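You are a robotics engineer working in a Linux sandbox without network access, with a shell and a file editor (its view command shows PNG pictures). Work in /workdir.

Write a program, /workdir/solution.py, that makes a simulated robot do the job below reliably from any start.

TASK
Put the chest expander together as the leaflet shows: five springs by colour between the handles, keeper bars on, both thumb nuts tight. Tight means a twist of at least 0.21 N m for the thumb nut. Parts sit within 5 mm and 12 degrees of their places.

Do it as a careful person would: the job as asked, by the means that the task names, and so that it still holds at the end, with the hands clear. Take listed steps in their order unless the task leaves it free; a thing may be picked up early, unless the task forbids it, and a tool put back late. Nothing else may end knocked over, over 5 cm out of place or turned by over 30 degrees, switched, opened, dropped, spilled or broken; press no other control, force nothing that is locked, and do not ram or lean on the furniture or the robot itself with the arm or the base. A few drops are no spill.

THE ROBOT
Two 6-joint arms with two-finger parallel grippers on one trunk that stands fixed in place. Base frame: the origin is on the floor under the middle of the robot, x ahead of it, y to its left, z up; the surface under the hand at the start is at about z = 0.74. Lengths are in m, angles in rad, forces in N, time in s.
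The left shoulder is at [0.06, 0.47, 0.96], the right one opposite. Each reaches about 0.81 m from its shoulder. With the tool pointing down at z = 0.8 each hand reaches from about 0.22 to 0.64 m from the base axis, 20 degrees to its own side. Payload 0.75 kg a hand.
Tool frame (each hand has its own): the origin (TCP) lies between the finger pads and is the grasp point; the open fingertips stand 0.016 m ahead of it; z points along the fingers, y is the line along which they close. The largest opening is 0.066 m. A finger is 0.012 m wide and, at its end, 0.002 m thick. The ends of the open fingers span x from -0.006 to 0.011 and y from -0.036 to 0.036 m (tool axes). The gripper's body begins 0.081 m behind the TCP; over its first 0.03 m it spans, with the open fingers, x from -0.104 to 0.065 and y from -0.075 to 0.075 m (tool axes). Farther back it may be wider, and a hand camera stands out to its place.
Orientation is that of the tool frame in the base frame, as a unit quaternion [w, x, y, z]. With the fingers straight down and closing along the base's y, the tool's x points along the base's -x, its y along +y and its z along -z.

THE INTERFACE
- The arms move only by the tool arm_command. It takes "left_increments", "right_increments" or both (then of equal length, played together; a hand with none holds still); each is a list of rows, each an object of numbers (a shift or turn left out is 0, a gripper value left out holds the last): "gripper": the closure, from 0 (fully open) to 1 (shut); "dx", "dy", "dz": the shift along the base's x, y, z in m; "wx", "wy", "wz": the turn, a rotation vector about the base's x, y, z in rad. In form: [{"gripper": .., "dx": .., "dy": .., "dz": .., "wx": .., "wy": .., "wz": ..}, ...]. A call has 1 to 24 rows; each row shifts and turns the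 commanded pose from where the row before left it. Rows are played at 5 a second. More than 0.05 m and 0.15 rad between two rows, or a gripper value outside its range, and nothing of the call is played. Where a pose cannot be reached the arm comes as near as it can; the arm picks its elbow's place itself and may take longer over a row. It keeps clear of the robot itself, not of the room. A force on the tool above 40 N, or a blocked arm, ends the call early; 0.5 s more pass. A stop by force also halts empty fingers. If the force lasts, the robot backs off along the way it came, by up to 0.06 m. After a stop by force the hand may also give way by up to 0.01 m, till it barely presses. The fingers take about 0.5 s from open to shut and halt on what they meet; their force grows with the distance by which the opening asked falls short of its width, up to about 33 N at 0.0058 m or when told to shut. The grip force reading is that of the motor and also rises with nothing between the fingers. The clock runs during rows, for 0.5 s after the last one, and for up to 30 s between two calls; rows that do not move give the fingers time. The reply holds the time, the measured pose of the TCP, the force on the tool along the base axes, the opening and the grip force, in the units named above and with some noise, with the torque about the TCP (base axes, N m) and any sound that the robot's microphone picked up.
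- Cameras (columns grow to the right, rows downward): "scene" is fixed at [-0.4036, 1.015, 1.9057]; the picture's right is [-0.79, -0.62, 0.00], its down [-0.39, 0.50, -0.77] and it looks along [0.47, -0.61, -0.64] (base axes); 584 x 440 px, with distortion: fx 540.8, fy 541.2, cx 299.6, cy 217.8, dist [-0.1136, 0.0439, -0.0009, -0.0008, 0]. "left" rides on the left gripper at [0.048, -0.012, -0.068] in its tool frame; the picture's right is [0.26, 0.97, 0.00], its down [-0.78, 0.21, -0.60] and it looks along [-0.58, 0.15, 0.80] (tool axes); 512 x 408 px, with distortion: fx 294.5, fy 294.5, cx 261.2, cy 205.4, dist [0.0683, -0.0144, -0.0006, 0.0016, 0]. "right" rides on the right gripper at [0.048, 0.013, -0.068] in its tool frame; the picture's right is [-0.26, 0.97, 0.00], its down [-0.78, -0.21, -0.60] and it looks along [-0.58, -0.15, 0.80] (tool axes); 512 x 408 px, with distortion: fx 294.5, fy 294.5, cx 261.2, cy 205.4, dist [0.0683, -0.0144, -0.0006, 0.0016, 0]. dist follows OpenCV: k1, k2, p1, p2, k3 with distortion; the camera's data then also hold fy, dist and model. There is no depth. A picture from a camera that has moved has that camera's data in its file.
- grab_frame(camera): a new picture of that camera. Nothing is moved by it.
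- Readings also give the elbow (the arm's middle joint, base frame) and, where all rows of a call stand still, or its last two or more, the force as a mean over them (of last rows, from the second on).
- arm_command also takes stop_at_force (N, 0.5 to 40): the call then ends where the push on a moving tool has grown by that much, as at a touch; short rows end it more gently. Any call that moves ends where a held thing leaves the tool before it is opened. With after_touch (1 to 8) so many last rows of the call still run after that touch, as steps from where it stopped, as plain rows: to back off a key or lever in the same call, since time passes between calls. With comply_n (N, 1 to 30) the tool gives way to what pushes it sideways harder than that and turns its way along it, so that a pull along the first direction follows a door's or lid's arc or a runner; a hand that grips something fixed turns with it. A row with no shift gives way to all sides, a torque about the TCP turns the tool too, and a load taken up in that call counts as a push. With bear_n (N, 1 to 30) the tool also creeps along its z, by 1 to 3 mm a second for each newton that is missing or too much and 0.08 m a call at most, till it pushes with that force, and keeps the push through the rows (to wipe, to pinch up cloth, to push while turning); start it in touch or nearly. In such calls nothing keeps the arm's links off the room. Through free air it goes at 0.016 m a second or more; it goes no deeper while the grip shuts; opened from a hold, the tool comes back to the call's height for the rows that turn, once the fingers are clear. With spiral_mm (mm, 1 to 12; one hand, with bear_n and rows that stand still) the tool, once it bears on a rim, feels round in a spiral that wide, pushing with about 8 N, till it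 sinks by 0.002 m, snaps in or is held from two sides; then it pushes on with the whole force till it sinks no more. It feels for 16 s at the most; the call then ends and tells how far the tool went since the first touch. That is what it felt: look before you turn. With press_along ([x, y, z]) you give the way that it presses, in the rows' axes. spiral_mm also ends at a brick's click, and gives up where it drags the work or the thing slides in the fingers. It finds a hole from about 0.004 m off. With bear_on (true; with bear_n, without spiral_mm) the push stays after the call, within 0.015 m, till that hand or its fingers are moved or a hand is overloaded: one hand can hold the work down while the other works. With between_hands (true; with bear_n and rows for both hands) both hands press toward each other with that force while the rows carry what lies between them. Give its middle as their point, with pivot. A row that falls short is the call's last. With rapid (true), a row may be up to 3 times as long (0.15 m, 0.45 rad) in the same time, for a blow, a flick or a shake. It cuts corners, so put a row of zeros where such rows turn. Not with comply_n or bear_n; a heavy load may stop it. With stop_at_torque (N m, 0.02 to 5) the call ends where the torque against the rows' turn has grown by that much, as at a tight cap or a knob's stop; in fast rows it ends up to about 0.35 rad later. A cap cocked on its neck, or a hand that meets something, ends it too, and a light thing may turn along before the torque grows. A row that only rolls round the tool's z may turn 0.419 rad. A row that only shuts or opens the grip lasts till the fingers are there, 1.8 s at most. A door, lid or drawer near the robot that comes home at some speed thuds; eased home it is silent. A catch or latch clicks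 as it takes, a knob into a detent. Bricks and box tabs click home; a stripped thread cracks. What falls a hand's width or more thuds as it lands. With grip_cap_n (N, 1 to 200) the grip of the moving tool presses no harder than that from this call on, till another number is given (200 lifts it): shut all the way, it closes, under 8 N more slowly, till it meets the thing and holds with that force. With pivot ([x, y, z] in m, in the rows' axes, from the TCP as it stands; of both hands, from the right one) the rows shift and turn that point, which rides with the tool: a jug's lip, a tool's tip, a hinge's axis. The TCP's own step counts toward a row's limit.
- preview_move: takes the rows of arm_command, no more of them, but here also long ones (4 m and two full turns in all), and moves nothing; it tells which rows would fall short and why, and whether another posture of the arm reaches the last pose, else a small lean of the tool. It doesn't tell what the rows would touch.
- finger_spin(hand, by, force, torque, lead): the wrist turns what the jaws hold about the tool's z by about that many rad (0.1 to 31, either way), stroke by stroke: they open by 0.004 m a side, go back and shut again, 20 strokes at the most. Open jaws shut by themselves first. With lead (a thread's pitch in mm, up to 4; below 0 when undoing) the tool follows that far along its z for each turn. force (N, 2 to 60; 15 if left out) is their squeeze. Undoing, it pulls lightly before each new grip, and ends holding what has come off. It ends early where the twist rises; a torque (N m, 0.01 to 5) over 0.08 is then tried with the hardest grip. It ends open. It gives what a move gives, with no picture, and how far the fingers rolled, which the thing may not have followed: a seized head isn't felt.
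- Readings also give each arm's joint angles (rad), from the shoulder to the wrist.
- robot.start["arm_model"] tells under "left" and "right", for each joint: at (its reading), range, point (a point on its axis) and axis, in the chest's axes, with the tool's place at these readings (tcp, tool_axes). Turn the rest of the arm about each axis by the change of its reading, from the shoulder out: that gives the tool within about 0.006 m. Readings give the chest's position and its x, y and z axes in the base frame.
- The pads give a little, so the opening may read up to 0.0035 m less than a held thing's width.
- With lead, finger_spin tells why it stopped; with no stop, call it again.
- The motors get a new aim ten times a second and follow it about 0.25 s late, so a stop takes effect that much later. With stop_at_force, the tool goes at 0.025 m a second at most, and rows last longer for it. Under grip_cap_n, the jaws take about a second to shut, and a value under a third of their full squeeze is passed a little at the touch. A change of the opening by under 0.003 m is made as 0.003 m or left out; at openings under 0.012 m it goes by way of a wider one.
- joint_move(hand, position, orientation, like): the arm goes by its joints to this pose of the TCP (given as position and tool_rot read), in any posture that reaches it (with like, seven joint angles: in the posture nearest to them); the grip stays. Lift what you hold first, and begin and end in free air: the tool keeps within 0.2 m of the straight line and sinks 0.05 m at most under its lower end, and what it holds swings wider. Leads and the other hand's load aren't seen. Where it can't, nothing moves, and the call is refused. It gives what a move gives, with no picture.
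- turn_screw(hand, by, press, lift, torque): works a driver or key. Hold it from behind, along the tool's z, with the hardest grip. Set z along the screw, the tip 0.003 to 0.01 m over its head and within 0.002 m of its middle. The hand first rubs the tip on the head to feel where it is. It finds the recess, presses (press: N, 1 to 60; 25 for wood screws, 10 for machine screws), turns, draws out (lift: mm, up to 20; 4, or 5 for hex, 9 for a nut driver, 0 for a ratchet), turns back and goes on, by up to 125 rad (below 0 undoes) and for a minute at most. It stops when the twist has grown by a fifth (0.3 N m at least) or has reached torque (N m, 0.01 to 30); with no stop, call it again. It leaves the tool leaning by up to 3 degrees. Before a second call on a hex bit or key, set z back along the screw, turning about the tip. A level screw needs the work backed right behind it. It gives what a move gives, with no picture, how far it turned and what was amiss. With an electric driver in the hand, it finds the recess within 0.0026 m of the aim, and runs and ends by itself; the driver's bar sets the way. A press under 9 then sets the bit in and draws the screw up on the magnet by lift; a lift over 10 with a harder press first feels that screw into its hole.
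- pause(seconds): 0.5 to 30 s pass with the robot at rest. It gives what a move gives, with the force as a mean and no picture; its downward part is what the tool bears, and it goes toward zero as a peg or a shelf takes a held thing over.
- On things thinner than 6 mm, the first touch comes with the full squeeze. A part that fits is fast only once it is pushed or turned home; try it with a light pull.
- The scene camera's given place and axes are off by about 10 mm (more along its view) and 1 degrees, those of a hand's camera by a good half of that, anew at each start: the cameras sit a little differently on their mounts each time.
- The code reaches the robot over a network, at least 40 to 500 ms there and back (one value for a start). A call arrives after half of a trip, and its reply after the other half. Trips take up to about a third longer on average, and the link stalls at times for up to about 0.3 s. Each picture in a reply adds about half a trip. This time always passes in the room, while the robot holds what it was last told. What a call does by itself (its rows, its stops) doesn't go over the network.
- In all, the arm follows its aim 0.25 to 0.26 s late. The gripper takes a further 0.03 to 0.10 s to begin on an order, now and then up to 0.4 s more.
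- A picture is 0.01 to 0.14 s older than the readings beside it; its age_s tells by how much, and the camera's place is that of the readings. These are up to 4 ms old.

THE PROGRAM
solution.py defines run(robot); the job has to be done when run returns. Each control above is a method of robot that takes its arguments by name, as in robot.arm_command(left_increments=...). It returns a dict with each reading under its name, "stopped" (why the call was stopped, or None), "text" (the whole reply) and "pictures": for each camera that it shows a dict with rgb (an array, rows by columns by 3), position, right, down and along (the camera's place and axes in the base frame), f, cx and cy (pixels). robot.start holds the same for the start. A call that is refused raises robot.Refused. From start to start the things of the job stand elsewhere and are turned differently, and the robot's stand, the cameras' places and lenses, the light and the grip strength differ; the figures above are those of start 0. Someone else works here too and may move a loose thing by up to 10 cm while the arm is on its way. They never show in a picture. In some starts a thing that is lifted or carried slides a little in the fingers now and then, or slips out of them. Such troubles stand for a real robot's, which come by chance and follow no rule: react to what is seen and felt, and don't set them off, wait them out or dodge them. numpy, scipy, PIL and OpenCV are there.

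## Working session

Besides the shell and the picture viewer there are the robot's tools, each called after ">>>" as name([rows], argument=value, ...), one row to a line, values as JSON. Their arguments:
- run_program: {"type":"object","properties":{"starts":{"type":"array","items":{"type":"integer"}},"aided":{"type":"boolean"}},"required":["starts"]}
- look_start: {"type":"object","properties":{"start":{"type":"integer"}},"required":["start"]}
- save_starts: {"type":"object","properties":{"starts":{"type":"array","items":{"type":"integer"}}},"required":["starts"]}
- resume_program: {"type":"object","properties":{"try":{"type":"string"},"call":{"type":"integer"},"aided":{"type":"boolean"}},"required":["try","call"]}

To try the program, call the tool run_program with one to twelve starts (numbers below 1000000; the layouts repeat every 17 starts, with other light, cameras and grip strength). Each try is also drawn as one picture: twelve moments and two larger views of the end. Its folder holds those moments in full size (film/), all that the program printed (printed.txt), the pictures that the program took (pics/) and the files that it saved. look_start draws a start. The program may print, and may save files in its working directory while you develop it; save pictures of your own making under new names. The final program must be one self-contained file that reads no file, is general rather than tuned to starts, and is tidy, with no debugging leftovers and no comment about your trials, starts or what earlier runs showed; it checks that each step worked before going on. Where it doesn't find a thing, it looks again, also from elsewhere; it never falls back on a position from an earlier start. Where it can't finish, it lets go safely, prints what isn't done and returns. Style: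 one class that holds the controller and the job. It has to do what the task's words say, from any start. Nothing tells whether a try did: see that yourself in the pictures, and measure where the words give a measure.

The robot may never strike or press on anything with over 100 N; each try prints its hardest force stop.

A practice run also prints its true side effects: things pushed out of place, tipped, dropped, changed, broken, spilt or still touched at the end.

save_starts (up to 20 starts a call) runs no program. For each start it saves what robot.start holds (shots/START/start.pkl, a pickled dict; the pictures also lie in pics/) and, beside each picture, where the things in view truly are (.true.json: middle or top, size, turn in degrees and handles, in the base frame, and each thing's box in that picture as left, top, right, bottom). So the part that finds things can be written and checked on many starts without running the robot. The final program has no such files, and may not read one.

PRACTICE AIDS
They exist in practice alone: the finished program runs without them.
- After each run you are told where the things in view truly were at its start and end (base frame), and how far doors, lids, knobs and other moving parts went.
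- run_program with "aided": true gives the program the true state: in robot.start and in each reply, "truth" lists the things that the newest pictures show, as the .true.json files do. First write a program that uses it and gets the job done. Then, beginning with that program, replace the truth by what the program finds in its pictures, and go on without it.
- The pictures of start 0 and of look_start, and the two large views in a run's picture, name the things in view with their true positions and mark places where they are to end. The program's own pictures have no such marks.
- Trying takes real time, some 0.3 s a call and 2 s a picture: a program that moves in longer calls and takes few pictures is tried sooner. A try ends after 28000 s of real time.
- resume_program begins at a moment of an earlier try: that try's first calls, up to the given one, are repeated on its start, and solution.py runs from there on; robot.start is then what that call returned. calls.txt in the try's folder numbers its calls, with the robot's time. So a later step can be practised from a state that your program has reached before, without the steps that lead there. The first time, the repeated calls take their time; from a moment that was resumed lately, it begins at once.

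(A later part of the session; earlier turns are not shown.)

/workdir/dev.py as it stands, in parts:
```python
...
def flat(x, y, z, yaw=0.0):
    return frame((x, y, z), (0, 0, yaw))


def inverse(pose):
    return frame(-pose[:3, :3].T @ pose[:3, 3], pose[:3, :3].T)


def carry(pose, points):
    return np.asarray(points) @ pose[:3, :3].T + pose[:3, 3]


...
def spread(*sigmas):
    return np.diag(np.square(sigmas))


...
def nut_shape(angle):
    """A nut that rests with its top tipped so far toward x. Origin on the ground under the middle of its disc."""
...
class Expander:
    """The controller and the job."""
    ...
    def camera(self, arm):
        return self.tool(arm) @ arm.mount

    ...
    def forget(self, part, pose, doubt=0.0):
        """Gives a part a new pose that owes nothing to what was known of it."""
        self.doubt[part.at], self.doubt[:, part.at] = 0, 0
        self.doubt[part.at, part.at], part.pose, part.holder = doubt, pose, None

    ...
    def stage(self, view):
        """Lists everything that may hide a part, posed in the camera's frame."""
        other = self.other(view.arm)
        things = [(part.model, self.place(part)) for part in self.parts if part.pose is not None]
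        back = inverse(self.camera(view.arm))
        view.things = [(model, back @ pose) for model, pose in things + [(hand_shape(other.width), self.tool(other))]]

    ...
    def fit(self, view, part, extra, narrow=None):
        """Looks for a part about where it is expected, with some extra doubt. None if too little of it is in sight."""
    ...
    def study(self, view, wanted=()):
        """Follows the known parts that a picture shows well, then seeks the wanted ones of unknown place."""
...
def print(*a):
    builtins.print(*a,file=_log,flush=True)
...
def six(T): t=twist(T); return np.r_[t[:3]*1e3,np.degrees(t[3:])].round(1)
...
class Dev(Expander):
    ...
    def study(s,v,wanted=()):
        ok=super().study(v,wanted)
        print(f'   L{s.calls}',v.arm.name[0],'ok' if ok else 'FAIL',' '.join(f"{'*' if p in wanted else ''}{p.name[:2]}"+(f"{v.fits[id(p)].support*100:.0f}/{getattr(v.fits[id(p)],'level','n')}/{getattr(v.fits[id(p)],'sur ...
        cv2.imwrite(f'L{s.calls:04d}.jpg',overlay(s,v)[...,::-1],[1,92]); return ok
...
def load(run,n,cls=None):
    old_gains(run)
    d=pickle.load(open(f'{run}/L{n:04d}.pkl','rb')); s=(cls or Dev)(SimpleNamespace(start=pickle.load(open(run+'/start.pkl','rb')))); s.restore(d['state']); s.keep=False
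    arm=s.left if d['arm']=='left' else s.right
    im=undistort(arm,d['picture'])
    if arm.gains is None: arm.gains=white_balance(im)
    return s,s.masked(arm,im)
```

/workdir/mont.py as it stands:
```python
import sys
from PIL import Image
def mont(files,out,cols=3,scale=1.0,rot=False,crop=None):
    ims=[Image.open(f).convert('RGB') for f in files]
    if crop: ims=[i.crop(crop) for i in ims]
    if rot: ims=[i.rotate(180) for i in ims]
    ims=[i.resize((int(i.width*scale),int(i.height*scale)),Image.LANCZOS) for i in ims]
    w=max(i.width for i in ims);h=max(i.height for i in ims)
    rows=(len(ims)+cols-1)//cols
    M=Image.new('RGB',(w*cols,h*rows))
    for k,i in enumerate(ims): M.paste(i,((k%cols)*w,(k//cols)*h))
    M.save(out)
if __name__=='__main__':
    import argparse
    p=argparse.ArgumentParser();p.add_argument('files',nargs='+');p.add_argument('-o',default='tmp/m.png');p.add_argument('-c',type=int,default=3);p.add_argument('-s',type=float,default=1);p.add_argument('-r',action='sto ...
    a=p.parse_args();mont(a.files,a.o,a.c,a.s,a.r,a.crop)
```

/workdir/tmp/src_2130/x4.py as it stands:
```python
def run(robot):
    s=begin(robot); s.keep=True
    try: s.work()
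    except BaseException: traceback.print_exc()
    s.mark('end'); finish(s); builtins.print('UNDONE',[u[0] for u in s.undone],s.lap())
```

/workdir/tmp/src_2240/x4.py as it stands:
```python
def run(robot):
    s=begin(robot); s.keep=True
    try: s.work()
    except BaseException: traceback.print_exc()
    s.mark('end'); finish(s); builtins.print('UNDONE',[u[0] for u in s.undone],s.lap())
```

>>> run_program(starts=[266,278,283,285,295,300])

```text
start 266: the program ran to its end; ended at 579 s after 323 calls; force stops 0; side effects: none; picture: runs/040_start266/film.png
truly, at the start (base frame, m): expander handle middle [0.572, 0.19, 0.756], turned -96.0 degrees; expander handle middle [0.545, 0.358, 0.764], turned 4.0 degrees; yellow expander spring middle [0.64, -0.274, 0.759], turned 1.0 degrees; blue expander spring middle [0.639, -0.232, 0.759], turned 1.0 degrees; red expander spring middle [0.643, -0.4, 0.759], turned 1.0 degrees; blue expander spring middle [0.642, -0.358, 0.759], turned 1.0 degrees; yellow expander spring middle [0.641, -0.316, 0.759], turned 1.0 degrees; keeper bar middle [0.647, 0.399, 0.752], turned 3.0 degrees; keeper bar middle [0.702, 0.402, 0.752], turned 3.0 degrees; thumb nut middle [0.484, 0.462, 0.755], turned -87.0 degrees; thumb nut middle [0.558, 0.466, 0.755], turned -87.0 degrees; expander parts board middle [0.587, 0.396, 0.744], turned -87.0 degrees; massage ball middle [0.155, -0.785, 0.776], turned 90.0 degrees; massage ball middle [0.086, -0.716, 0.776], turned 90.0 degrees; felt tray middle [0.12, -0.75, 0.755], turned 90.0 degrees
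truly, at the end (base frame, m): expander handle middle [0.461, 0.192, 0.756], turned -89.0 degrees; expander handle middle [0.465, -0.135, 0.756], turned 91.0 degrees; yellow expander spring middle [0.64, -0.274, 0.759], turned 1.0 degrees; blue expander spring middle [0.639, -0.232, 0.759], turned 1.0 degrees; red expander spring middle [0.643, -0.4, 0.759], turned 1.0 degrees; blue expander spring middle [0.642, -0.358, 0.759], turned 1.0 degrees; yellow expander spring middle [0.641, -0.316, 0.759], turned 1.0 degrees; keeper bar middle [0.485, -0.469, 0.744], turned -91.0 degrees; keeper bar middle [0.617, 0.395, 0.752], turned 3.0 degrees; thumb nut middle [0.604, -0.469, 0.747], turned 176.0 degrees; thumb nut middle [0.558, 0.466, 0.755], turned -87.0 degrees; expander parts board middle [0.587, 0.396, 0.744], turned -87.0 degrees; expander spring board middle [0.641, -0.316, 0.749], turned -89.0 degrees; washing basket middle [0.91, 0.527, 0.785], turned 180.0 degrees; white t-shirt middle [0.922, 0.52, 0.781], its own corners (two of the hem, then the upper outer ends) [[0.926, 0.6, 0.745], [0.945, 0.52, 0.745], [0.821, 0.503, 0.745], [0.993, 0.578, 0.747]], the middle of its top edge [0.862, 0.435, 0.746], 16% lying open; expander leaflet middle [0.871, 0.091, 0.873], turned -89.0 degrees
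Traceback (most recent call last):
  File "solution.py", line 2217, in run
    try: s.work()
         ~~~~~~^^
KeyboardInterrupt: fetched
t 578 wall 469

start 278: the program ran to its end; ended at 486 s after 288 calls; force stops 0; side effects: none; picture: runs/040_start278/film.png
truly, at the start (base frame, m): expander handle middle [0.568, 0.187, 0.756], turned -92.0 degrees; expander handle middle [0.529, 0.347, 0.764], turned 90.0 degrees; yellow expander spring middle [0.56, -0.267, 0.759], turned 7.0 degrees; blue expander spring middle [0.555, -0.226, 0.759], turned 7.0 degrees; red expander spring middle [0.574, -0.393, 0.759], turned 7.0 degrees; blue expander spring middle [0.57, -0.351, 0.759], turned 7.0 degrees; yellow expander spring middle [0.565, -0.309, 0.759], turned 7.0 degrees; keeper bar middle [0.649, 0.382, 0.752], turned 0.0 degrees; keeper bar middle [0.704, 0.382, 0.752], turned 0.0 degrees; thumb nut middle [0.489, 0.454, 0.755], turned -90.0 degrees; thumb nut middle [0.574, 0.457, 0.755], turned -94.0 degrees
truly, at the end (base frame, m): expander handle middle [0.461, 0.198, 0.756], turned -90.0 degrees; expander handle middle [0.459, -0.128, 0.756], turned 90.0 degrees; yellow expander spring middle [0.56, -0.267, 0.759], turned 7.0 degrees; blue expander spring middle [0.555, -0.226, 0.759], turned 7.0 degrees; red expander spring middle [0.574, -0.393, 0.759], turned 7.0 degrees; blue expander spring middle [0.57, -0.351, 0.759], turned 7.0 degrees; yellow expander spring middle [0.565, -0.309, 0.759], turned 7.0 degrees; keeper bar middle [0.485, -0.48, 0.744], turned -90.0 degrees; keeper bar middle [0.63, 0.382, 0.752], turned 0.0 degrees; thumb nut middle [0.607, -0.464, 0.747], turned 173.0 degrees; thumb nut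 middle [0.574, 0.457, 0.755], turned -94.0 degrees; expander parts board middle [0.589, 0.382, 0.744], turned -90.0 degrees; expander spring board middle [0.565, -0.309, 0.749], turned -83.0 degrees; washing basket middle [0.91, 0.527, 0.785], turned 180.0 degrees; white t-shirt middle [0.922, 0.52, 0.781], its own corners (two of the hem, then the upper outer ends) [[0.926, 0.6, 0.745], [0.945, 0.52, 0.745], [0.821, 0.503, 0.745], [0.993, 0.578, 0.747]], the middle of its top edge [0.862, 0.435, 0.746], 16% lying open; expander leaflet middle [0.89, 0.101, 0.873], turned -78.0 degrees
Traceback (most recent call last):
  File "solution.py", line 2217, in run
    try: s.work()
         ~~~~~~^^
KeyboardInterrupt: fetched
t 485 wall 396

start 283: the program ran to its end; ended at 516 s after 310 calls; force stops 0; side effects: none; picture: runs/040_start283/film.png
truly, at the start (base frame, m): expander handle middle [0.572, 0.19, 0.756], turned -96.0 degrees; expander handle middle [0.545, 0.358, 0.764], turned 4.0 degrees; yellow expander spring middle [0.64, -0.274, 0.759], turned 1.0 degrees; blue expander spring middle [0.639, -0.232, 0.759], turned 1.0 degrees; red expander spring middle [0.643, -0.4, 0.759], turned 1.0 degrees; blue expander spring middle [0.642, -0.358, 0.759], turned 1.0 degrees; yellow expander spring middle [0.641, -0.316, 0.759], turned 1.0 degrees; keeper bar middle [0.647, 0.399, 0.752], turned 3.0 degrees; keeper bar middle [0.702, 0.402, 0.752], turned 3.0 degrees; thumb nut middle [0.484, 0.462, 0.755], turned -87.0 degrees; thumb nut middle [0.558, 0.466, 0.755], turned -87.0 degrees; expander parts board middle [0.587, 0.396, 0.744], turned -87.0 degrees
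truly, at the end (base frame, m): expander handle middle [0.459, 0.195, 0.756], turned -89.0 degrees; expander handle middle [0.466, -0.132, 0.756], turned 91.0 degrees; yellow expander spring middle [0.64, -0.274, 0.759], turned 1.0 degrees; blue expander spring middle [0.639, -0.232, 0.759], turned 1.0 degrees; red expander spring middle [0.643, -0.4, 0.759], turned 1.0 degrees; blue expander spring middle [0.642, -0.358, 0.759], turned 1.0 degrees; yellow expander spring middle [0.641, -0.316, 0.759], turned 1.0 degrees; keeper bar middle [0.486, -0.465, 0.744], turned -89.0 degrees; keeper bar middle [0.62, 0.394, 0.752], turned 3.0 degrees; thumb nut middle [0.604, -0.467, 0.747], turned -177.0 degrees; thumb nut middle [0.558, 0.466, 0.755], turned -87.0 degrees; expander parts board middle [0.587, 0.396, 0.744], turned -87.0 degrees; expander spring board middle [0.641, -0.316, 0.749], turned -89.0 degrees; washing basket middle [0.91, 0.527, 0.785], turned 180.0 degrees; white t-shirt middle [0.922, 0.52, 0.781], its own corners (two of the hem, then the upper outer ends) [[0.926, 0.6, 0.745], [0.945, 0.52, 0.745], [0.821, 0.503, 0.745], [0.993, 0.578, 0.747]], the middle of its top edge [0.862, 0.435, 0.746], 16% lying open; expander leaflet middle [0.871, 0.091, 0.873], turned -89.0 degrees
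Traceback (most recent call last):
  File "solution.py", line 2217, in run
    try: s.work()
         ~~~~~~^^
KeyboardInterrupt: fetched
t 516 wall 416

start 285: the program ran to its end; ended at 467 s after 292 calls; force stops 0; side effects: none; picture: runs/040_start285/film.png
truly, at the start (base frame, m): expander handle middle [0.555, 0.175, 0.756], turned -97.0 degrees; expander handle middle [0.52, 0.345, 0.764], turned 90.0 degrees; yellow expander spring middle [0.597, -0.282, 0.759], turned 1.0 degrees; blue expander spring middle [0.597, -0.24, 0.759], turned 1.0 degrees; red expander spring middle [0.6, -0.408, 0.759], turned 1.0 degrees; blue expander spring middle [0.599, -0.366, 0.759], turned 1.0 degrees; yellow expander spring middle [0.598, -0.324, 0.759], turned 1.0 degrees; keeper bar middle [0.64, 0.38, 0.752], turned 0.0 degrees; keeper bar middle [0.695, 0.38, 0.752], turned 0.0 degrees; thumb nut middle [0.48, 0.452, 0.755], turned -90.0 degrees; thumb nut middle [0.546, 0.462, 0.755], turned 145.0 degrees; expander spring board middle [0.598, -0.324, 0.749], turned -89.0 degrees
truly, at the end (base frame, m): expander handle middle [0.461, 0.192, 0.756], turned -89.0 degrees; expander handle middle [0.466, -0.134, 0.756], turned 91.0 degrees; yellow expander spring middle [0.597, -0.282, 0.759], turned 1.0 degrees; blue expander spring middle [0.597, -0.24, 0.759], turned 1.0 degrees; red expander spring middle [0.6, -0.408, 0.759], turned 1.0 degrees; blue expander spring middle [0.599, -0.366, 0.759], turned 1.0 degrees; yellow expander spring middle [0.598, -0.324, 0.759], turned 1.0 degrees; keeper bar middle [0.488, -0.477, 0.744], turned -90.0 degrees; keeper bar middle [0.615, 0.378, 0.752], turned 0.0 degrees; thumb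 nut middle [0.604, -0.475, 0.747], turned 176.0 degrees; thumb nut middle [0.546, 0.462, 0.755], turned 145.0 degrees; expander parts board middle [0.58, 0.38, 0.744], turned -90.0 degrees; expander spring board middle [0.598, -0.324, 0.749], turned -89.0 degrees; washing basket middle [0.91, 0.527, 0.785], turned 180.0 degrees; white t-shirt middle [0.922, 0.52, 0.781], its own corners (two of the hem, then the upper outer ends) [[0.926, 0.6, 0.745], [0.945, 0.52, 0.745], [0.821, 0.503, 0.745], [0.993, 0.578, 0.747]], the middle of its top edge [0.862, 0.435, 0.746], 16% lying open
Traceback (most recent call last):
  File "solution.py", line 2217, in run
    try: s.work()
         ~~~~~~^^
KeyboardInterrupt: fetched
t 467 wall 385

start 295: the program ran to its end; ended at 1035 s after 618 calls; force stops 0; side effects: none; picture: runs/040_start295/film.png
truly, at the start (base frame, m): expander handle middle [0.568, 0.187, 0.756], turned -92.0 degrees; expander handle middle [0.529, 0.347, 0.764], turned 90.0 degrees; yellow expander spring middle [0.56, -0.267, 0.759], turned 7.0 degrees; blue expander spring middle [0.555, -0.226, 0.759], turned 7.0 degrees; red expander spring middle [0.574, -0.393, 0.759], turned 7.0 degrees; blue expander spring middle [0.57, -0.351, 0.759], turned 7.0 degrees; yellow expander spring middle [0.565, -0.309, 0.759], turned 7.0 degrees; keeper bar middle [0.649, 0.382, 0.752], turned 0.0 degrees; keeper bar middle [0.704, 0.382, 0.752], turned 0.0 degrees; thumb nut middle [0.489, 0.454, 0.755], turned -90.0 degrees; thumb nut middle [0.574, 0.457, 0.755], turned -94.0 degrees; expander spring board middle [0.565, -0.309, 0.749], turned -83.0 degrees
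truly, at the end (base frame, m): expander handle middle [0.461, 0.197, 0.756], turned -90.0 degrees; expander handle middle [0.46, -0.129, 0.756], turned 89.0 degrees; yellow expander spring middle [0.56, -0.267, 0.759], turned 7.0 degrees; blue expander spring middle [0.555, -0.226, 0.759], turned 7.0 degrees; red expander spring middle [0.574, -0.393, 0.759], turned 7.0 degrees; blue expander spring middle [0.57, -0.351, 0.759], turned 7.0 degrees; yellow expander spring middle [0.565, -0.309, 0.759], turned 7.0 degrees; keeper bar middle [0.489, -0.476, 0.744], turned -89.0 degrees; keeper bar middle [0.704, 0.382, 0.752], turned 0.0 degrees; thumb nut middle [0.476, 0.269, 0.751], turned -119.0 degrees; thumb nut middle [0.574, 0.457, 0.755], turned -94.0 degrees; expander parts board middle [0.589, 0.382, 0.744], turned -90.0 degrees; expander spring board middle [0.565, -0.309, 0.749], turned -83.0 degrees; massage ball middle [0.086, -0.716, 0.776], turned 90.0 degrees
t 1035 wall 825

start 300: the program ran to its end; ended at 436 s after 296 calls; force stops 0; side effects: none; picture: runs/040_start300/film.png
truly, at the start (base frame, m): expander handle middle [0.572, 0.19, 0.756], turned -96.0 degrees; expander handle middle [0.545, 0.359, 0.764], turned 4.0 degrees; yellow expander spring middle [0.64, -0.273, 0.759], turned 1.0 degrees; blue expander spring middle [0.639, -0.231, 0.759], turned 1.0 degrees; red expander spring middle [0.643, -0.399, 0.759], turned 1.0 degrees; blue expander spring middle [0.642, -0.357, 0.759], turned 1.0 degrees; yellow expander spring middle [0.641, -0.315, 0.759], turned 1.0 degrees; keeper bar middle [0.647, 0.399, 0.752], turned 3.0 degrees; keeper bar middle [0.702, 0.402, 0.752], turned 3.0 degrees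; thumb nut middle [0.483, 0.462, 0.755], turned -87.0 degrees; thumb nut middle [0.558, 0.466, 0.755], turned -87.0 degrees
truly, at the end (base frame, m): expander handle middle [0.473, 0.192, 0.756], turned -89.0 degrees; expander handle middle [0.477, -0.134, 0.756], turned 90.0 degrees; yellow expander spring middle [0.64, -0.273, 0.759], turned 1.0 degrees; blue expander spring middle [0.639, -0.231, 0.759], turned 1.0 degrees; red expander spring middle [0.643, -0.399, 0.759], turned 1.0 degrees; blue expander spring middle [0.642, -0.357, 0.759], turned 1.0 degrees; yellow expander spring middle [0.641, -0.315, 0.759], turned 1.0 degrees; keeper bar middle [0.49, -0.469, 0.744], turned -90.0 degrees; keeper bar middle [0.613, 0.397, 0.752], turned 4.0 degrees; thumb nut middle [0.608, -0.469, 0.747], turned 174.0 degrees; thumb nut middle [0.558, 0.466, 0.755], turned -87.0 degrees; expander parts board middle [0.587, 0.396, 0.744], turned -87.0 degrees; expander spring board middle [0.641, -0.315, 0.749], turned -89.0 degrees; washing basket middle [0.91, 0.527, 0.785], turned -180.0 degrees; white t-shirt middle [0.922, 0.52, 0.781], its own corners (two of the hem, then the upper outer ends) [[0.926, 0.601, 0.745], [0.945, 0.52, 0.745], [0.821, 0.503, 0.745], [0.993, 0.579, 0.747]], the middle of its top edge [0.862, 0.435, 0.746], 16% lying open; expander leaflet middle [0.87, 0.091, 0.873], turned -89.0 degrees
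Traceback (most recent call last):
  File "solution.py", line 2217, in run
    try: s.work()
         ~~~~~~^^
KeyboardInterrupt: fetched
t 435 wall 367
```

```bash
cd /workdir; for r in runs/040_*; do echo == $r $(tail -2 $r/log.txt); grep -n "Trouble\|STOP\|SOUND\|BUG\|behind\|raked" $r/log.txt | cut -c1-200; grep -A3 raked $r/log.txt | tail -3 | head -2; done; grep -n -B12 -A60 "STOP" runs/040_start295/log.txt | cut -c1-170 | head -120
```

```text
== runs/040_start266 Next: spring 3 (red spring) MARK end 323 t 578.5
61:Trouble: the fingers do not get to it
90:Trouble: it is not where it was
122:318 behind keeper bar 0.09 [ 0.7  0.6 -1.1  0.2  0.5  0. ] [-10.5, 0.6, 0.3]
123:319 raked keeper bar [-6.7 -1.  -1.5  0.1 -0.8  0.1] [11.4, -1.9, -4.5]
   L323 l ok *ke100/0/2 th91/0/1
323 lies keeper bar [620.3 391.4 747.5  -0.   -0.7   3.3]
== runs/040_start278 Next: spring 3 (red spring) MARK end 288 t 484.9
104:283 behind keeper bar 0.08 [ 0.5 -0.8 -1.5  0.   0.4  0.1] [-17.8, 2.3, 3.4]
105:284 raked keeper bar [-6.5 -0.4 -1.3 -0.3 -0.7  0.1] [12.9, -1.9, -5.2]
   L288 l ok *ke99/0/2 th90/0/1
288 lies keeper bar [621.9 384.9 747.3   0.1  -0.3   0.7]
== runs/040_start283 Next: spring 3 (red spring) MARK end 310 t 515.7
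105:305 behind keeper bar 0.085 [-0.3  0.5 -0.2 -0.6 -0.   0.7] [-4.6, 0.8, 1.0]
106:306 raked keeper bar [-2.4 -2.3 -2.5  0.3 -0.5  0.3] [11.7, -0.9, -5.1]
   L310 l ok *ke99/0/2 th92/0/1
310 lies keeper bar [619.7 391.4 747.5  -0.   -1.    3.1]
== runs/040_start285 Next: spring 3 (red spring) MARK end 292 t 466.6
104:287 behind keeper bar 0.085 [ 0.   0.8 -0.3 -0.1  0.1  0. ] [-6.1, 0.8, 2.8]
105:288 raked keeper bar [-5.5 -0.2 -0.7 -0.1 -0.8 -0.1] [11.7, -0.8, -5.3]
   L292 l ok *ke99/0/2 th82/0/1
292 lies keeper bar [616.9 371.3 748.1   0.1  -0.5  -0.4]
== runs/040_start295 Not done: fetching the right thumb nut, fetching the left keeper bar, spring 3 (red spring), spring 2 (blue spring), spring 4 (blue spring), spring 1 (yellow spring), spring 5 (yellow spring), the left keeper bar, the right keeper bar, putting on the left thumb nut, running down the left thumb nut, tightening the left thumb nut, putting on the right thumb nut, running down the right thumb nut, tightening the right thumb nut MARK end 618 t 1034.8
70:Trouble: the fingers do not get to it
88:Trouble: it is not where it was
100:  STOP 290 stopped in row 14 (left hand): the held thing left the tool; the commanded pose is now the measured one
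101:Trouble: stopped in row 14 (left hand): the held thing left the tool; the commanded pose is now the measured one
121:Trouble: a thumb nut is not to be seen
136:Trouble: a thumb nut is not to be seen
152:Trouble: a thumb nut is not to be seen
167:Trouble: a thumb nut is not to be seen
183:Trouble: a thumb nut is not to be seen
200:Trouble: a thumb nut is not to be seen
216:Trouble: a thumb nut is not to be seen
232:Trouble: a thumb nut is not to be seen
== runs/040_start300 Next: spring 3 (red spring) MARK end 296 t 435.3
104:291 behind keeper bar 0.09 [ 0.3 -0.  -0.   0.1 -0.5 -0.1] [7.1, -0.4, -0.2]
105:292 raked keeper bar [-3.2  2.1 -0.6 -0.2 -0.5 -0.4] [10.6, -1.7, -4.9]
   L296 l ok *ke99/0/1 th89/0/1
296 lies keeper bar [616.1 388.  747.3  -0.   -0.3   3.4]
88-Trouble: it is not where it was
89-MARK 259 259 t 402.1
90-STEP t 402 wall 326
91-   L265 l FAIL pa100/0/2 *th--
92-   L267 l FAIL pa100/0/1 *th--
93-   L270 l ok pa100/0/0 *th98/n/0 th86/0/0
94-   L273 l ok *th97/n/0
95-Next: fetching the right thumb nut
96-273 stopover thumb nut left [500.   0. 740.  -0.  -0. -90.] 0.45 0
97-   L276 l ok ke74/0/1 *th94/0/1 th91/0/1
98-   L279 l ok ke73/0/2 *th90/1/3 th75/1/4
99-287 gripped thumb nut 25.1 [-0.3  0.8 -0.4  0.   0.4 -0.3]
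100:  STOP 290 stopped in row 14 (left hand): the held thing left the tool; the commanded pose is now the measured one
101-Trouble: stopped in row 14 (left hand): the held thing left the tool; the commanded pose is now the measured one
102-MARK 290 290 t 452.5
103-STEP t 452 wall 368
104-   L298 l ok pa95/0/1 ha83/0/1 *th70/n/0
105-   L301 l FAIL ke86/0/1 *th-- th93/1/2
106-   L304 l FAIL pa96/0/0 ha90/0/1 *th--
107-   L307 l ok pa98/0/0 *th77/n/0
108-   L310 l FAIL ke86/0/1 *th-- th93/0/1
109-   L313 l FAIL pa100/0/0 ke96/0/1 *th-- th94/0/1
110-   L316 l FAIL pa90/0/1 ha92/0/1 *th--
111-   L319 l FAIL *th--
112-   L322 l FAIL pa100/0/1 *th--
113-   L325 l FAIL pa100/0/1 ke99/0/1 *th--
114-   L328 r FAIL da83/0/0 ha97/0/2 bl81/0/1 bl82/0/1 ye87/0/1 ye88/0/0 *th--
115-   L331 r FAIL da91/0/2 re94/0/3 bl94/0/1 bl93/0/1 ye96/0/0 ye95/0/1 *th--
116-   L334 r ok da81/0/2 ha93/1/3 *th97/n/0
117-   L337 r FAIL re86/0/2 bl85/0/1 bl81/0/0 ye88/0/0 ye88/0/0 ke77/0/1 *th--
118-   L340 r FAIL bl94/0/1 ye95/0/1 ye95/0/1 *th--
119-   L343 r FAIL da91/0/1 re86/0/2 bl83/0/2 ye89/0/1 ye97/0/1 ke98/0/1 *th--
120-   L346 r FAIL da96/0/1 re96/0/3 bl96/0/2 ye95/0/1 ye94/0/0 *th--
121-Trouble: a thumb nut is not to be seen
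122-MARK 346 346 t 547.9
123-STEP t 548 wall 448
124-   L349 l FAIL pa99/0/0 *th--
125-   L352 l FAIL pa100/0/0 ke95/0/1 *th-- th95/0/1
126-   L355 l FAIL pa92/0/1 ha92/0/1 *th--
127-   L358 l FAIL *th--
128-   L361 l FAIL pa100/0/1 *th--
129-   L364 l FAIL pa100/0/1 ke99/0/1 *th--
130-   L367 r FAIL da84/0/1 ha96/1/3 bl82/0/1 bl86/0/1 ye89/0/0 ye87/0/0 *th--
131-   L370 r FAIL da92/0/2 re94/0/1 bl94/0/1 bl92/0/1 ye94/0/0 ye95/0/0 *th--
132-   L373 r FAIL da80/0/3 ha94/1/3 *th--
133-   L376 r FAIL bl92/0/1 ye94/0/0 ye93/0/1 *th--
134-   L379 r FAIL da82/0/1 re84/0/1 bl87/0/1 ye91/0/1 ye93/0/1 ke98/0/1 *th--
135-   L382 r FAIL da94/0/1 re94/0/2 bl97/0/2 ye96/0/1 ye93/0/0 *th--
136-Trouble: a thumb nut is not to be seen
137-MARK 382 382 t 611.1
138-STEP t 611 wall 497
139-   L385 l FAIL pa98/0/1 *th--
140-   L388 l FAIL pa100/0/1 ke96/0/1 *th-- th94/0/1
141-   L391 l FAIL pa92/0/0 ha92/0/1 *th--
142-   L394 l FAIL *th--
143-   L397 l FAIL pa100/0/1 *th--
144-   L400 l FAIL pa100/0/1 ke99/0/1 *th--
145-   L403 r FAIL da83/0/1 ha97/1/3 bl80/0/1 bl86/0/1 ye86/0/0 ye88/0/0 *th--
146-   L406 r FAIL da93/0/1 re96/0/1 bl94/0/0 bl90/0/1 ye96/0/0 ye94/0/0 *th--
147-   L409 r ok da84/0/1 ha93/0/1 *th89/n/0
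148-   L412 r FAIL re87/0/1 bl87/0/0 bl80/0/0 ye89/0/0 ye87/0/0 ke84/0/1 *th--
149-   L415 r FAIL bl95/0/1 ye94/0/0 ye93/0/0 *th--
150-   L418 r FAIL da86/0/1 re87/0/1 bl86/0/1 ye89/0/1 ye97/0/1 ke98/0/1 *th--
151-   L421 r FAIL da93/0/1 re95/0/2 bl97/0/1 ye94/0/0 ye92/0/0 *th--
152-Trouble: a thumb nut is not to be seen
153-MARK 421 421 t 679.8
154-STEP t 680 wall 548
155-   L424 l FAIL pa99/0/0 *th--
156-   L427 l FAIL pa100/0/0 ke95/0/0 *th-- th97/0/0
157-   L430 l FAIL pa91/0/0 ha89/0/1 *th--
158-   L433 l FAIL *th--
159-   L436 l FAIL pa100/0/1 *th--
160-   L439 l FAIL pa100/0/0 ke99/0/1 *th--
```

View /workdir/runs/040_start295/film.png

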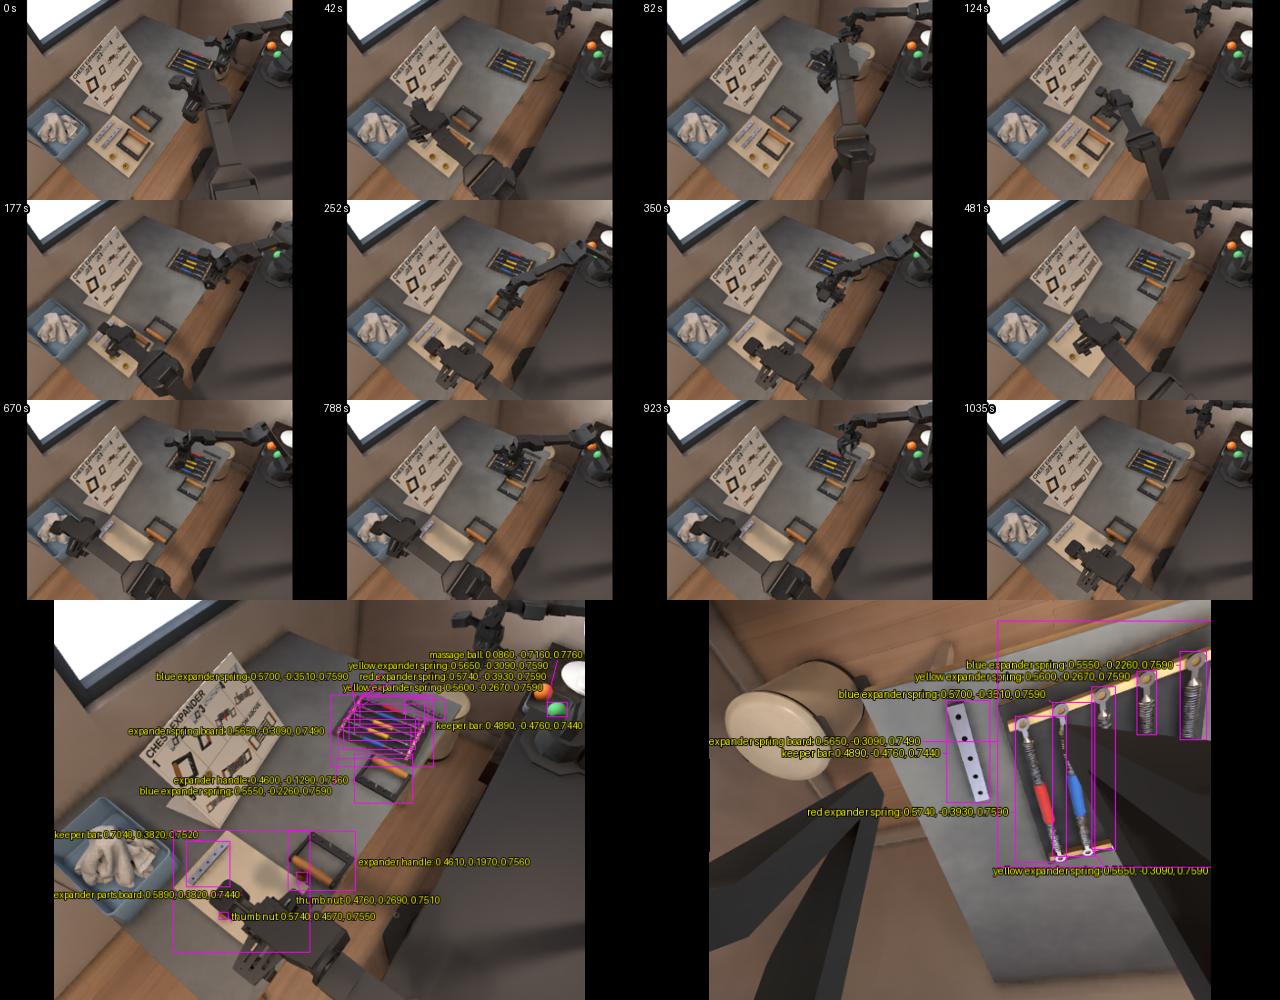

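```bash
cd /workdir; R=runs/040_start295; python3 mont.py $R/L0298.jpg $R/L0301.jpg $R/L0304.jpg $R/L0307.jpg $R/L0310.jpg $R/L0316.jpg $R/L0334.jpg $R/L0349.jpg $R/L0355.jpg -c 3 -s 1.0; sed -n 60,99p $R/log.txt | cut -c1-150
```

```text
   L195 l ok ha87/0/2 *ke89/0/2
195 held keeper bar 19.0 [ 0.8  0.1 -2.3  0.6  0.4  0. ]
202 laid keeper bar [-0.4 -0.   1.8 -0.   0.2 -0.1] [-5.7, 6.5, -0.2]
   L208 l ok ha84/0/1 *ke97/0/2
208 lies keeper bar [ 0.   0.4  0.  -0.  -0.2  0.1]
MARK 208 208 t 326.2
STEP t 326 wall 267
Next: fetching the right keeper bar
   L213 r ok ha88/0/1 *ke100/0/2
   L216 r ok ha85/0/1 *ke88/0/2
Trouble: the fingers do not get to it
MARK 222 222 t 347.3
STEP t 347 wall 280
Next: fetching the right keeper bar
   L229 r ok ha88/0/1 *ke100/0/2
   L232 r ok ha89/0/2 *ke99/0/2
237 gripped keeper bar 19.0 [-0.2 -0.3  0.1  0.4  0.2 -0.1]
   L244 r ok re80/0/3 *ke92/0/1
244 held keeper bar 19.0 [ 1.1 -0.1 -0.6 -0.4 -0.3  0.1]
247 laid keeper bar [-0.   0.8  2.   0.2  0.5 -0.1] [1.0, 0.5, -1.7]
   L253 r ok *ke100/0/2
253 lies keeper bar [-0.7  2.3 -0.  -0.  -0.1  0.3]
MARK 253 253 t 392.9
STEP t 393 wall 318
Next: fetching the right thumb nut
253 stopover thumb nut left [500.   0. 740.   0.   0. -30.] 0.45 0
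   L256 l ok ke87/0/2 *th97/0/2 th93/0/1
   L259 l FAIL *th-- th90/0/2
Trouble: it is not where it was
MARK 259 259 t 402.1
STEP t 402 wall 326
   L265 l FAIL pa100/0/2 *th--
   L267 l FAIL pa100/0/1 *th--
   L270 l ok pa100/0/0 *th98/n/0 th86/0/0
   L273 l ok *th97/n/0
Next: fetching the right thumb nut
273 stopover thumb nut left [500.   0. 740.  -0.  -0. -90.] 0.45 0
   L276 l ok ke74/0/1 *th94/0/1 th91/0/1
   L279 l ok ke73/0/2 *th90/1/3 th75/1/4
287 gripped thumb nut 25.1 [-0.3  0.8 -0.4  0.   0.4 -0.3]
```

View /workdir/tmp/m.png

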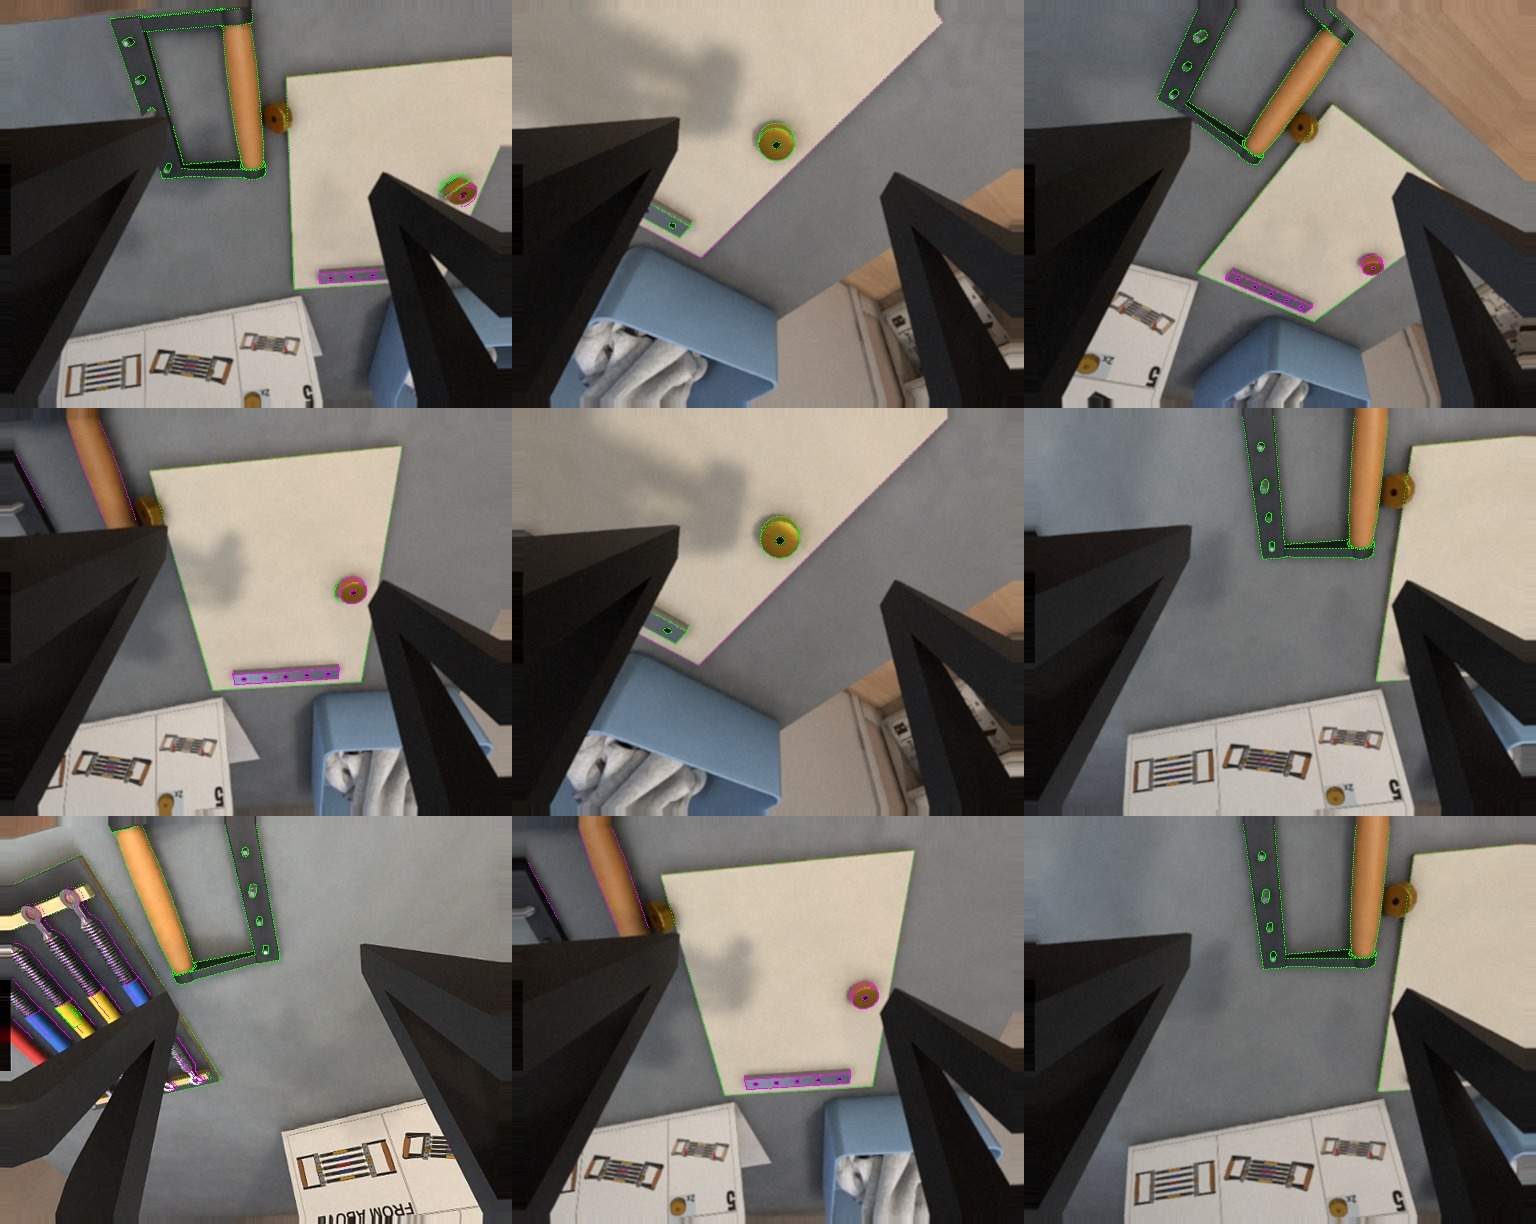

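```bash
cd /workdir; cat dev.py | head -5; ls -la dev.py; cat build.py; cat > t67.py <<'E'
import sys,builtins,dev
from dev import *
dev.print=lambda *a: None
run='runs/040_start295'
for n in map(int,sys.argv[1:]):
    s,v=load(run,n); nut=s.nuts[1]; s.forget(nut,None); nut.model=s.attitudes[0]
    got=[]; ident=s.identify; s.identify=lambda v,p,g: got.append(g)
    Expander.study(s,v,[nut]); s.identify=ident
    builtins.print(n,'peaks',sorted({(round(g[1][0,3],3),round(g[1][1,3],3),round(float(g[2]),2)) for g in got[0]}))
    for ang in (0,0.2,0.35,0.5,0.7,1.15,np.pi/2,2.0,2.4,2.8,np.pi):
        m=nut_shape(ang); res=[]; t=time.time()
        for yaw in np.arange(0,max(m.period,0.1),np.pi/4):
            nut.model=m; pose=flat(0.474,0.271,0.745,yaw); s.forget(nut,pose,spread(0.2,0.2,0.01,0.025,0.025,1.0)); s.stage(v)
            sight=carry(inverse(pose),s.camera(v.arm)[:3,3]); narrow=spread(0,0,0,0,0,1/0.06); narrow[:3,:3]=(np.eye(3)-np.outer(sight,sight)/(sight@sight))/0.004**2
            f=s.fit(v,nut,0.0,narrow)
            if f: res.append((round(f.likeness,2),round(f.support,2),round(float(f.tint),2),round(f.share,2),six(s.camera(v.arm)@f.pose).tolist()))
        builtins.print('  ',round(ang,2),max(res,default=None),'%.2fs'%(time.time()-t))
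E
python3 build.py z_dev.py x4.py; OMP_NUM_THREADS=1 python3 t67.py 298 304 316 355
```

```text
"""Assembles the chest expander: two handles, five springs, two keeper bars, two thumb nuts.

The hand cameras fit edge models of the parts. One Kalman filter holds the poses of all parts
together with the errors of both arms, so every picture also calibrates the arm that took it.
Lengths are in metres and angles in radians; the part drawings are in millimetres.
-rw-r--r-- 1 agent agent 121753 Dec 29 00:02 dev.py
import sys
def build(files,out):
    open(out,'w').write(''.join(open('src/'+f).read() for f in files))
if __name__=='__main__':
    import glob,os
    core=sorted(os.path.basename(f) for f in glob.glob('src/[a-f]_*.py'))
    build(core,'core.py'); build(core+['z_dev.py'],'dev.py')
    if len(sys.argv)>1: build(core+sys.argv[1:],'solution.py')
298 peaks [(np.float64(0.567), np.float64(0.455), 0.81)]
   0 (np.float64(0.34), np.float64(0.5), 0.48, 0.78, [467.2, 264.5, 750.3, -0.4, -0.9, 0.1]) 0.04s
   0.2 (np.float64(0.39), np.float64(0.59), 0.48, 0.77, [469.6, 265.3, 744.6, 1.1, -1.3, -136.2]) 0.37s
   0.35 (np.float64(0.52), np.float64(0.68), 0.49, 0.77, [471.4, 265.2, 739.0, -1.6, 0.2, 135.2]) 0.37s
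   0.5 (np.float64(0.77), np.float64(0.77), 0.37, 0.75, [471.0, 264.9, 739.7, 1.2, 1.2, -89.8]) 0.37s
   0.7 (np.float64(0.77), np.float64(0.85), 0.42, 0.78, [472.7, 266.5, 734.1, 1.2, 1.0, -90.4]) 0.35s
   1.15 (np.float64(0.76), np.float64(0.76), 0.64, 0.83, [468.3, 265.9, 745.4, -2.5, -2.8, -89.7]) 0.35s
   1.57 (np.float64(0.51), np.float64(0.51), 0.59, 0.86, [475.9, 275.8, 726.5, 1.6, 1.4, -88.6]) 0.37s
   2.0 (np.float64(0.57), np.float64(0.57), 0.52, 0.92, [472.0, 264.8, 744.7, 0.8, -0.5, 178.0]) 0.34s
   2.4 (np.float64(0.62), np.float64(0.62), 0.64, 1.0, [466.0, 267.8, 751.1, -1.8, 0.5, 86.3]) 0.34s
   2.8 (np.float64(0.6), np.float64(0.6), 0.47, 0.99, [462.4, 265.9, 760.4, 0.4, -0.9, 89.7]) 0.33s
   3.14 (np.float64(0.31), np.float64(0.4), 0.47, 0.99, [468.0, 264.6, 752.3, -0.7, -0.9, 0.4]) 0.04s
304 peaks [(np.float64(0.567), np.float64(0.455), 0.83)]
   0 (np.float64(0.66), np.float64(0.66), 0.44, 0.52, [473.5, 265.0, 732.8, 0.4, -0.4, -0.0]) 0.06s
   0.2 (np.float64(0.77), np.float64(0.77), 0.43, 0.58, [473.1, 264.8, 733.5, 0.6, 0.3, -135.0]) 0.33s
   0.35 (np.float64(0.64), np.float64(0.64), 0.45, 0.61, [473.3, 264.2, 733.8, -0.3, -0.3, 179.7]) 0.36s
   0.5 (np.float64(0.74), np.float64(0.74), 0.45, 0.64, [472.1, 261.2, 738.4, -0.5, -0.6, 135.6]) 0.35s
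   0.7 (np.float64(0.82), np.float64(0.82), 0.52, 0.74, [470.4, 265.6, 740.6, 0.5, -0.0, -91.0]) 0.35s
   1.15 (np.float64(0.79), np.float64(0.79), 0.72, 0.78, [469.2, 265.5, 743.7, -0.1, -0.5, -91.4]) 0.35s
   1.57 (np.float64(0.42), np.float64(0.42), 0.6, 0.9, [465.5, 264.1, 745.8, 0.2, -0.9, -1.1]) 0.36s
   2.0 (np.float64(0.64), np.float64(0.64), 0.62, 0.91, [469.7, 268.1, 743.1, -1.4, -1.4, -92.1]) 0.36s
   2.4 (np.float64(0.57), np.float64(0.57), 0.55, 1.0, [469.2, 265.9, 744.2, -0.3, 0.1, -47.6]) 0.36s
   2.8 (np.float64(0.47), np.float64(0.55), 0.56, 0.97, [469.4, 264.4, 747.6, -0.3, 0.5, -0.9]) 0.37s
   3.14 (np.float64(0.62), np.float64(0.62), 0.43, 0.79, [471.4, 262.8, 739.9, 0.3, -0.3, -0.1]) 0.04s
316 peaks []
   0 (np.float64(0.38), np.float64(0.59), 0.57, 0.7, [466.3, 260.9, 754.8, 1.2, -0.6, -0.1]) 0.07s
   0.2 (np.float64(0.74), np.float64(0.74), 0.47, 0.61, [471.5, 261.7, 739.5, -0.7, 0.1, 135.0]) 0.38s
   0.35 (np.float64(0.75), np.float64(0.75), 0.46, 0.61, [473.1, 265.3, 734.8, 0.4, 0.4, -135.0]) 0.37s
   0.5 (np.float64(0.77), np.float64(0.77), 0.48, 0.63, [474.1, 267.0, 730.8, -0.4, 0.5, -133.6]) 0.40s
   0.7 (np.float64(0.86), np.float64(0.86), 0.54, 0.73, [470.4, 265.8, 740.6, 0.9, 0.5, -90.7]) 0.40s
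   1.15 (np.float64(0.75), np.float64(0.75), 0.6, 0.78, [469.8, 265.6, 741.7, -0.7, -1.1, -90.9]) 0.38s
   1.57 (np.float64(0.4), np.float64(0.4), 0.61, 0.91, [466.0, 264.8, 743.1, 0.1, -1.4, -1.2]) 0.39s
   2.0 (np.float64(0.63), np.float64(0.63), 0.62, 0.93, [468.3, 266.3, 747.9, -1.1, -0.6, -95.2]) 0.39s
   2.4 (np.float64(0.54), np.float64(0.54), 0.58, 1.0, [471.3, 267.3, 737.0, -0.6, -0.2, 87.9]) 0.40s
   2.8 (np.float64(0.73), np.float64(0.73), 0.47, 0.8, [473.8, 266.2, 734.3, 0.4, -0.5, 45.2]) 0.38s
   3.14 (np.float64(0.35), np.float64(0.38), 0.58, 0.96, [468.2, 263.7, 752.6, 0.4, -0.9, 0.2]) 0.05s
355 peaks []
   0 (np.float64(0.68), np.float64(0.68), 0.5, 0.61, [472.6, 265.8, 733.5, 0.3, -0.3, -0.2]) 0.07s
   0.2 (np.float64(0.79), np.float64(0.79), 0.49, 0.51, [474.4, 268.0, 727.8, 0.7, 0.1, -135.3]) 0.38s
   0.35 (np.float64(0.78), np.float64(0.78), 0.49, 0.6, [474.9, 268.4, 727.3, 0.5, 0.3, -134.9]) 0.38s
   0.5 (np.float64(0.77), np.float64(0.77), 0.51, 0.68, [475.1, 268.9, 727.1, 0.2, 0.5, -134.3]) 0.39s
   0.7 (np.float64(0.88), np.float64(0.88), 0.56, 0.74, [470.5, 267.2, 738.6, 0.7, 0.9, -88.6]) 0.37s
   1.15 (np.float64(0.73), np.float64(0.73), 0.59, 0.78, [469.3, 265.8, 742.9, -0.6, -0.9, -89.6]) 0.37s
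   1.57 (np.float64(0.39), np.float64(0.39), 0.62, 0.9, [465.6, 265.0, 744.2, 0.1, -0.9, -1.5]) 0.38s
   2.0 (np.float64(0.61), np.float64(0.61), 0.64, 0.93, [468.4, 267.6, 745.9, -0.8, -0.3, -95.6]) 0.39s
   2.4 (np.float64(0.52), np.float64(0.53), 0.59, 0.99, [471.0, 268.2, 736.4, -0.0, -0.1, 90.4]) 0.39s
   2.8 (np.float64(0.75), np.float64(0.75), 0.48, 0.72, [474.2, 267.9, 730.6, 0.4, 0.1, 45.8]) 0.39s
   3.14 (np.float64(0.39), np.float64(0.46), 0.58, 0.95, [467.4, 263.8, 753.6, 0.2, -0.4, 0.5]) 0.05s
```

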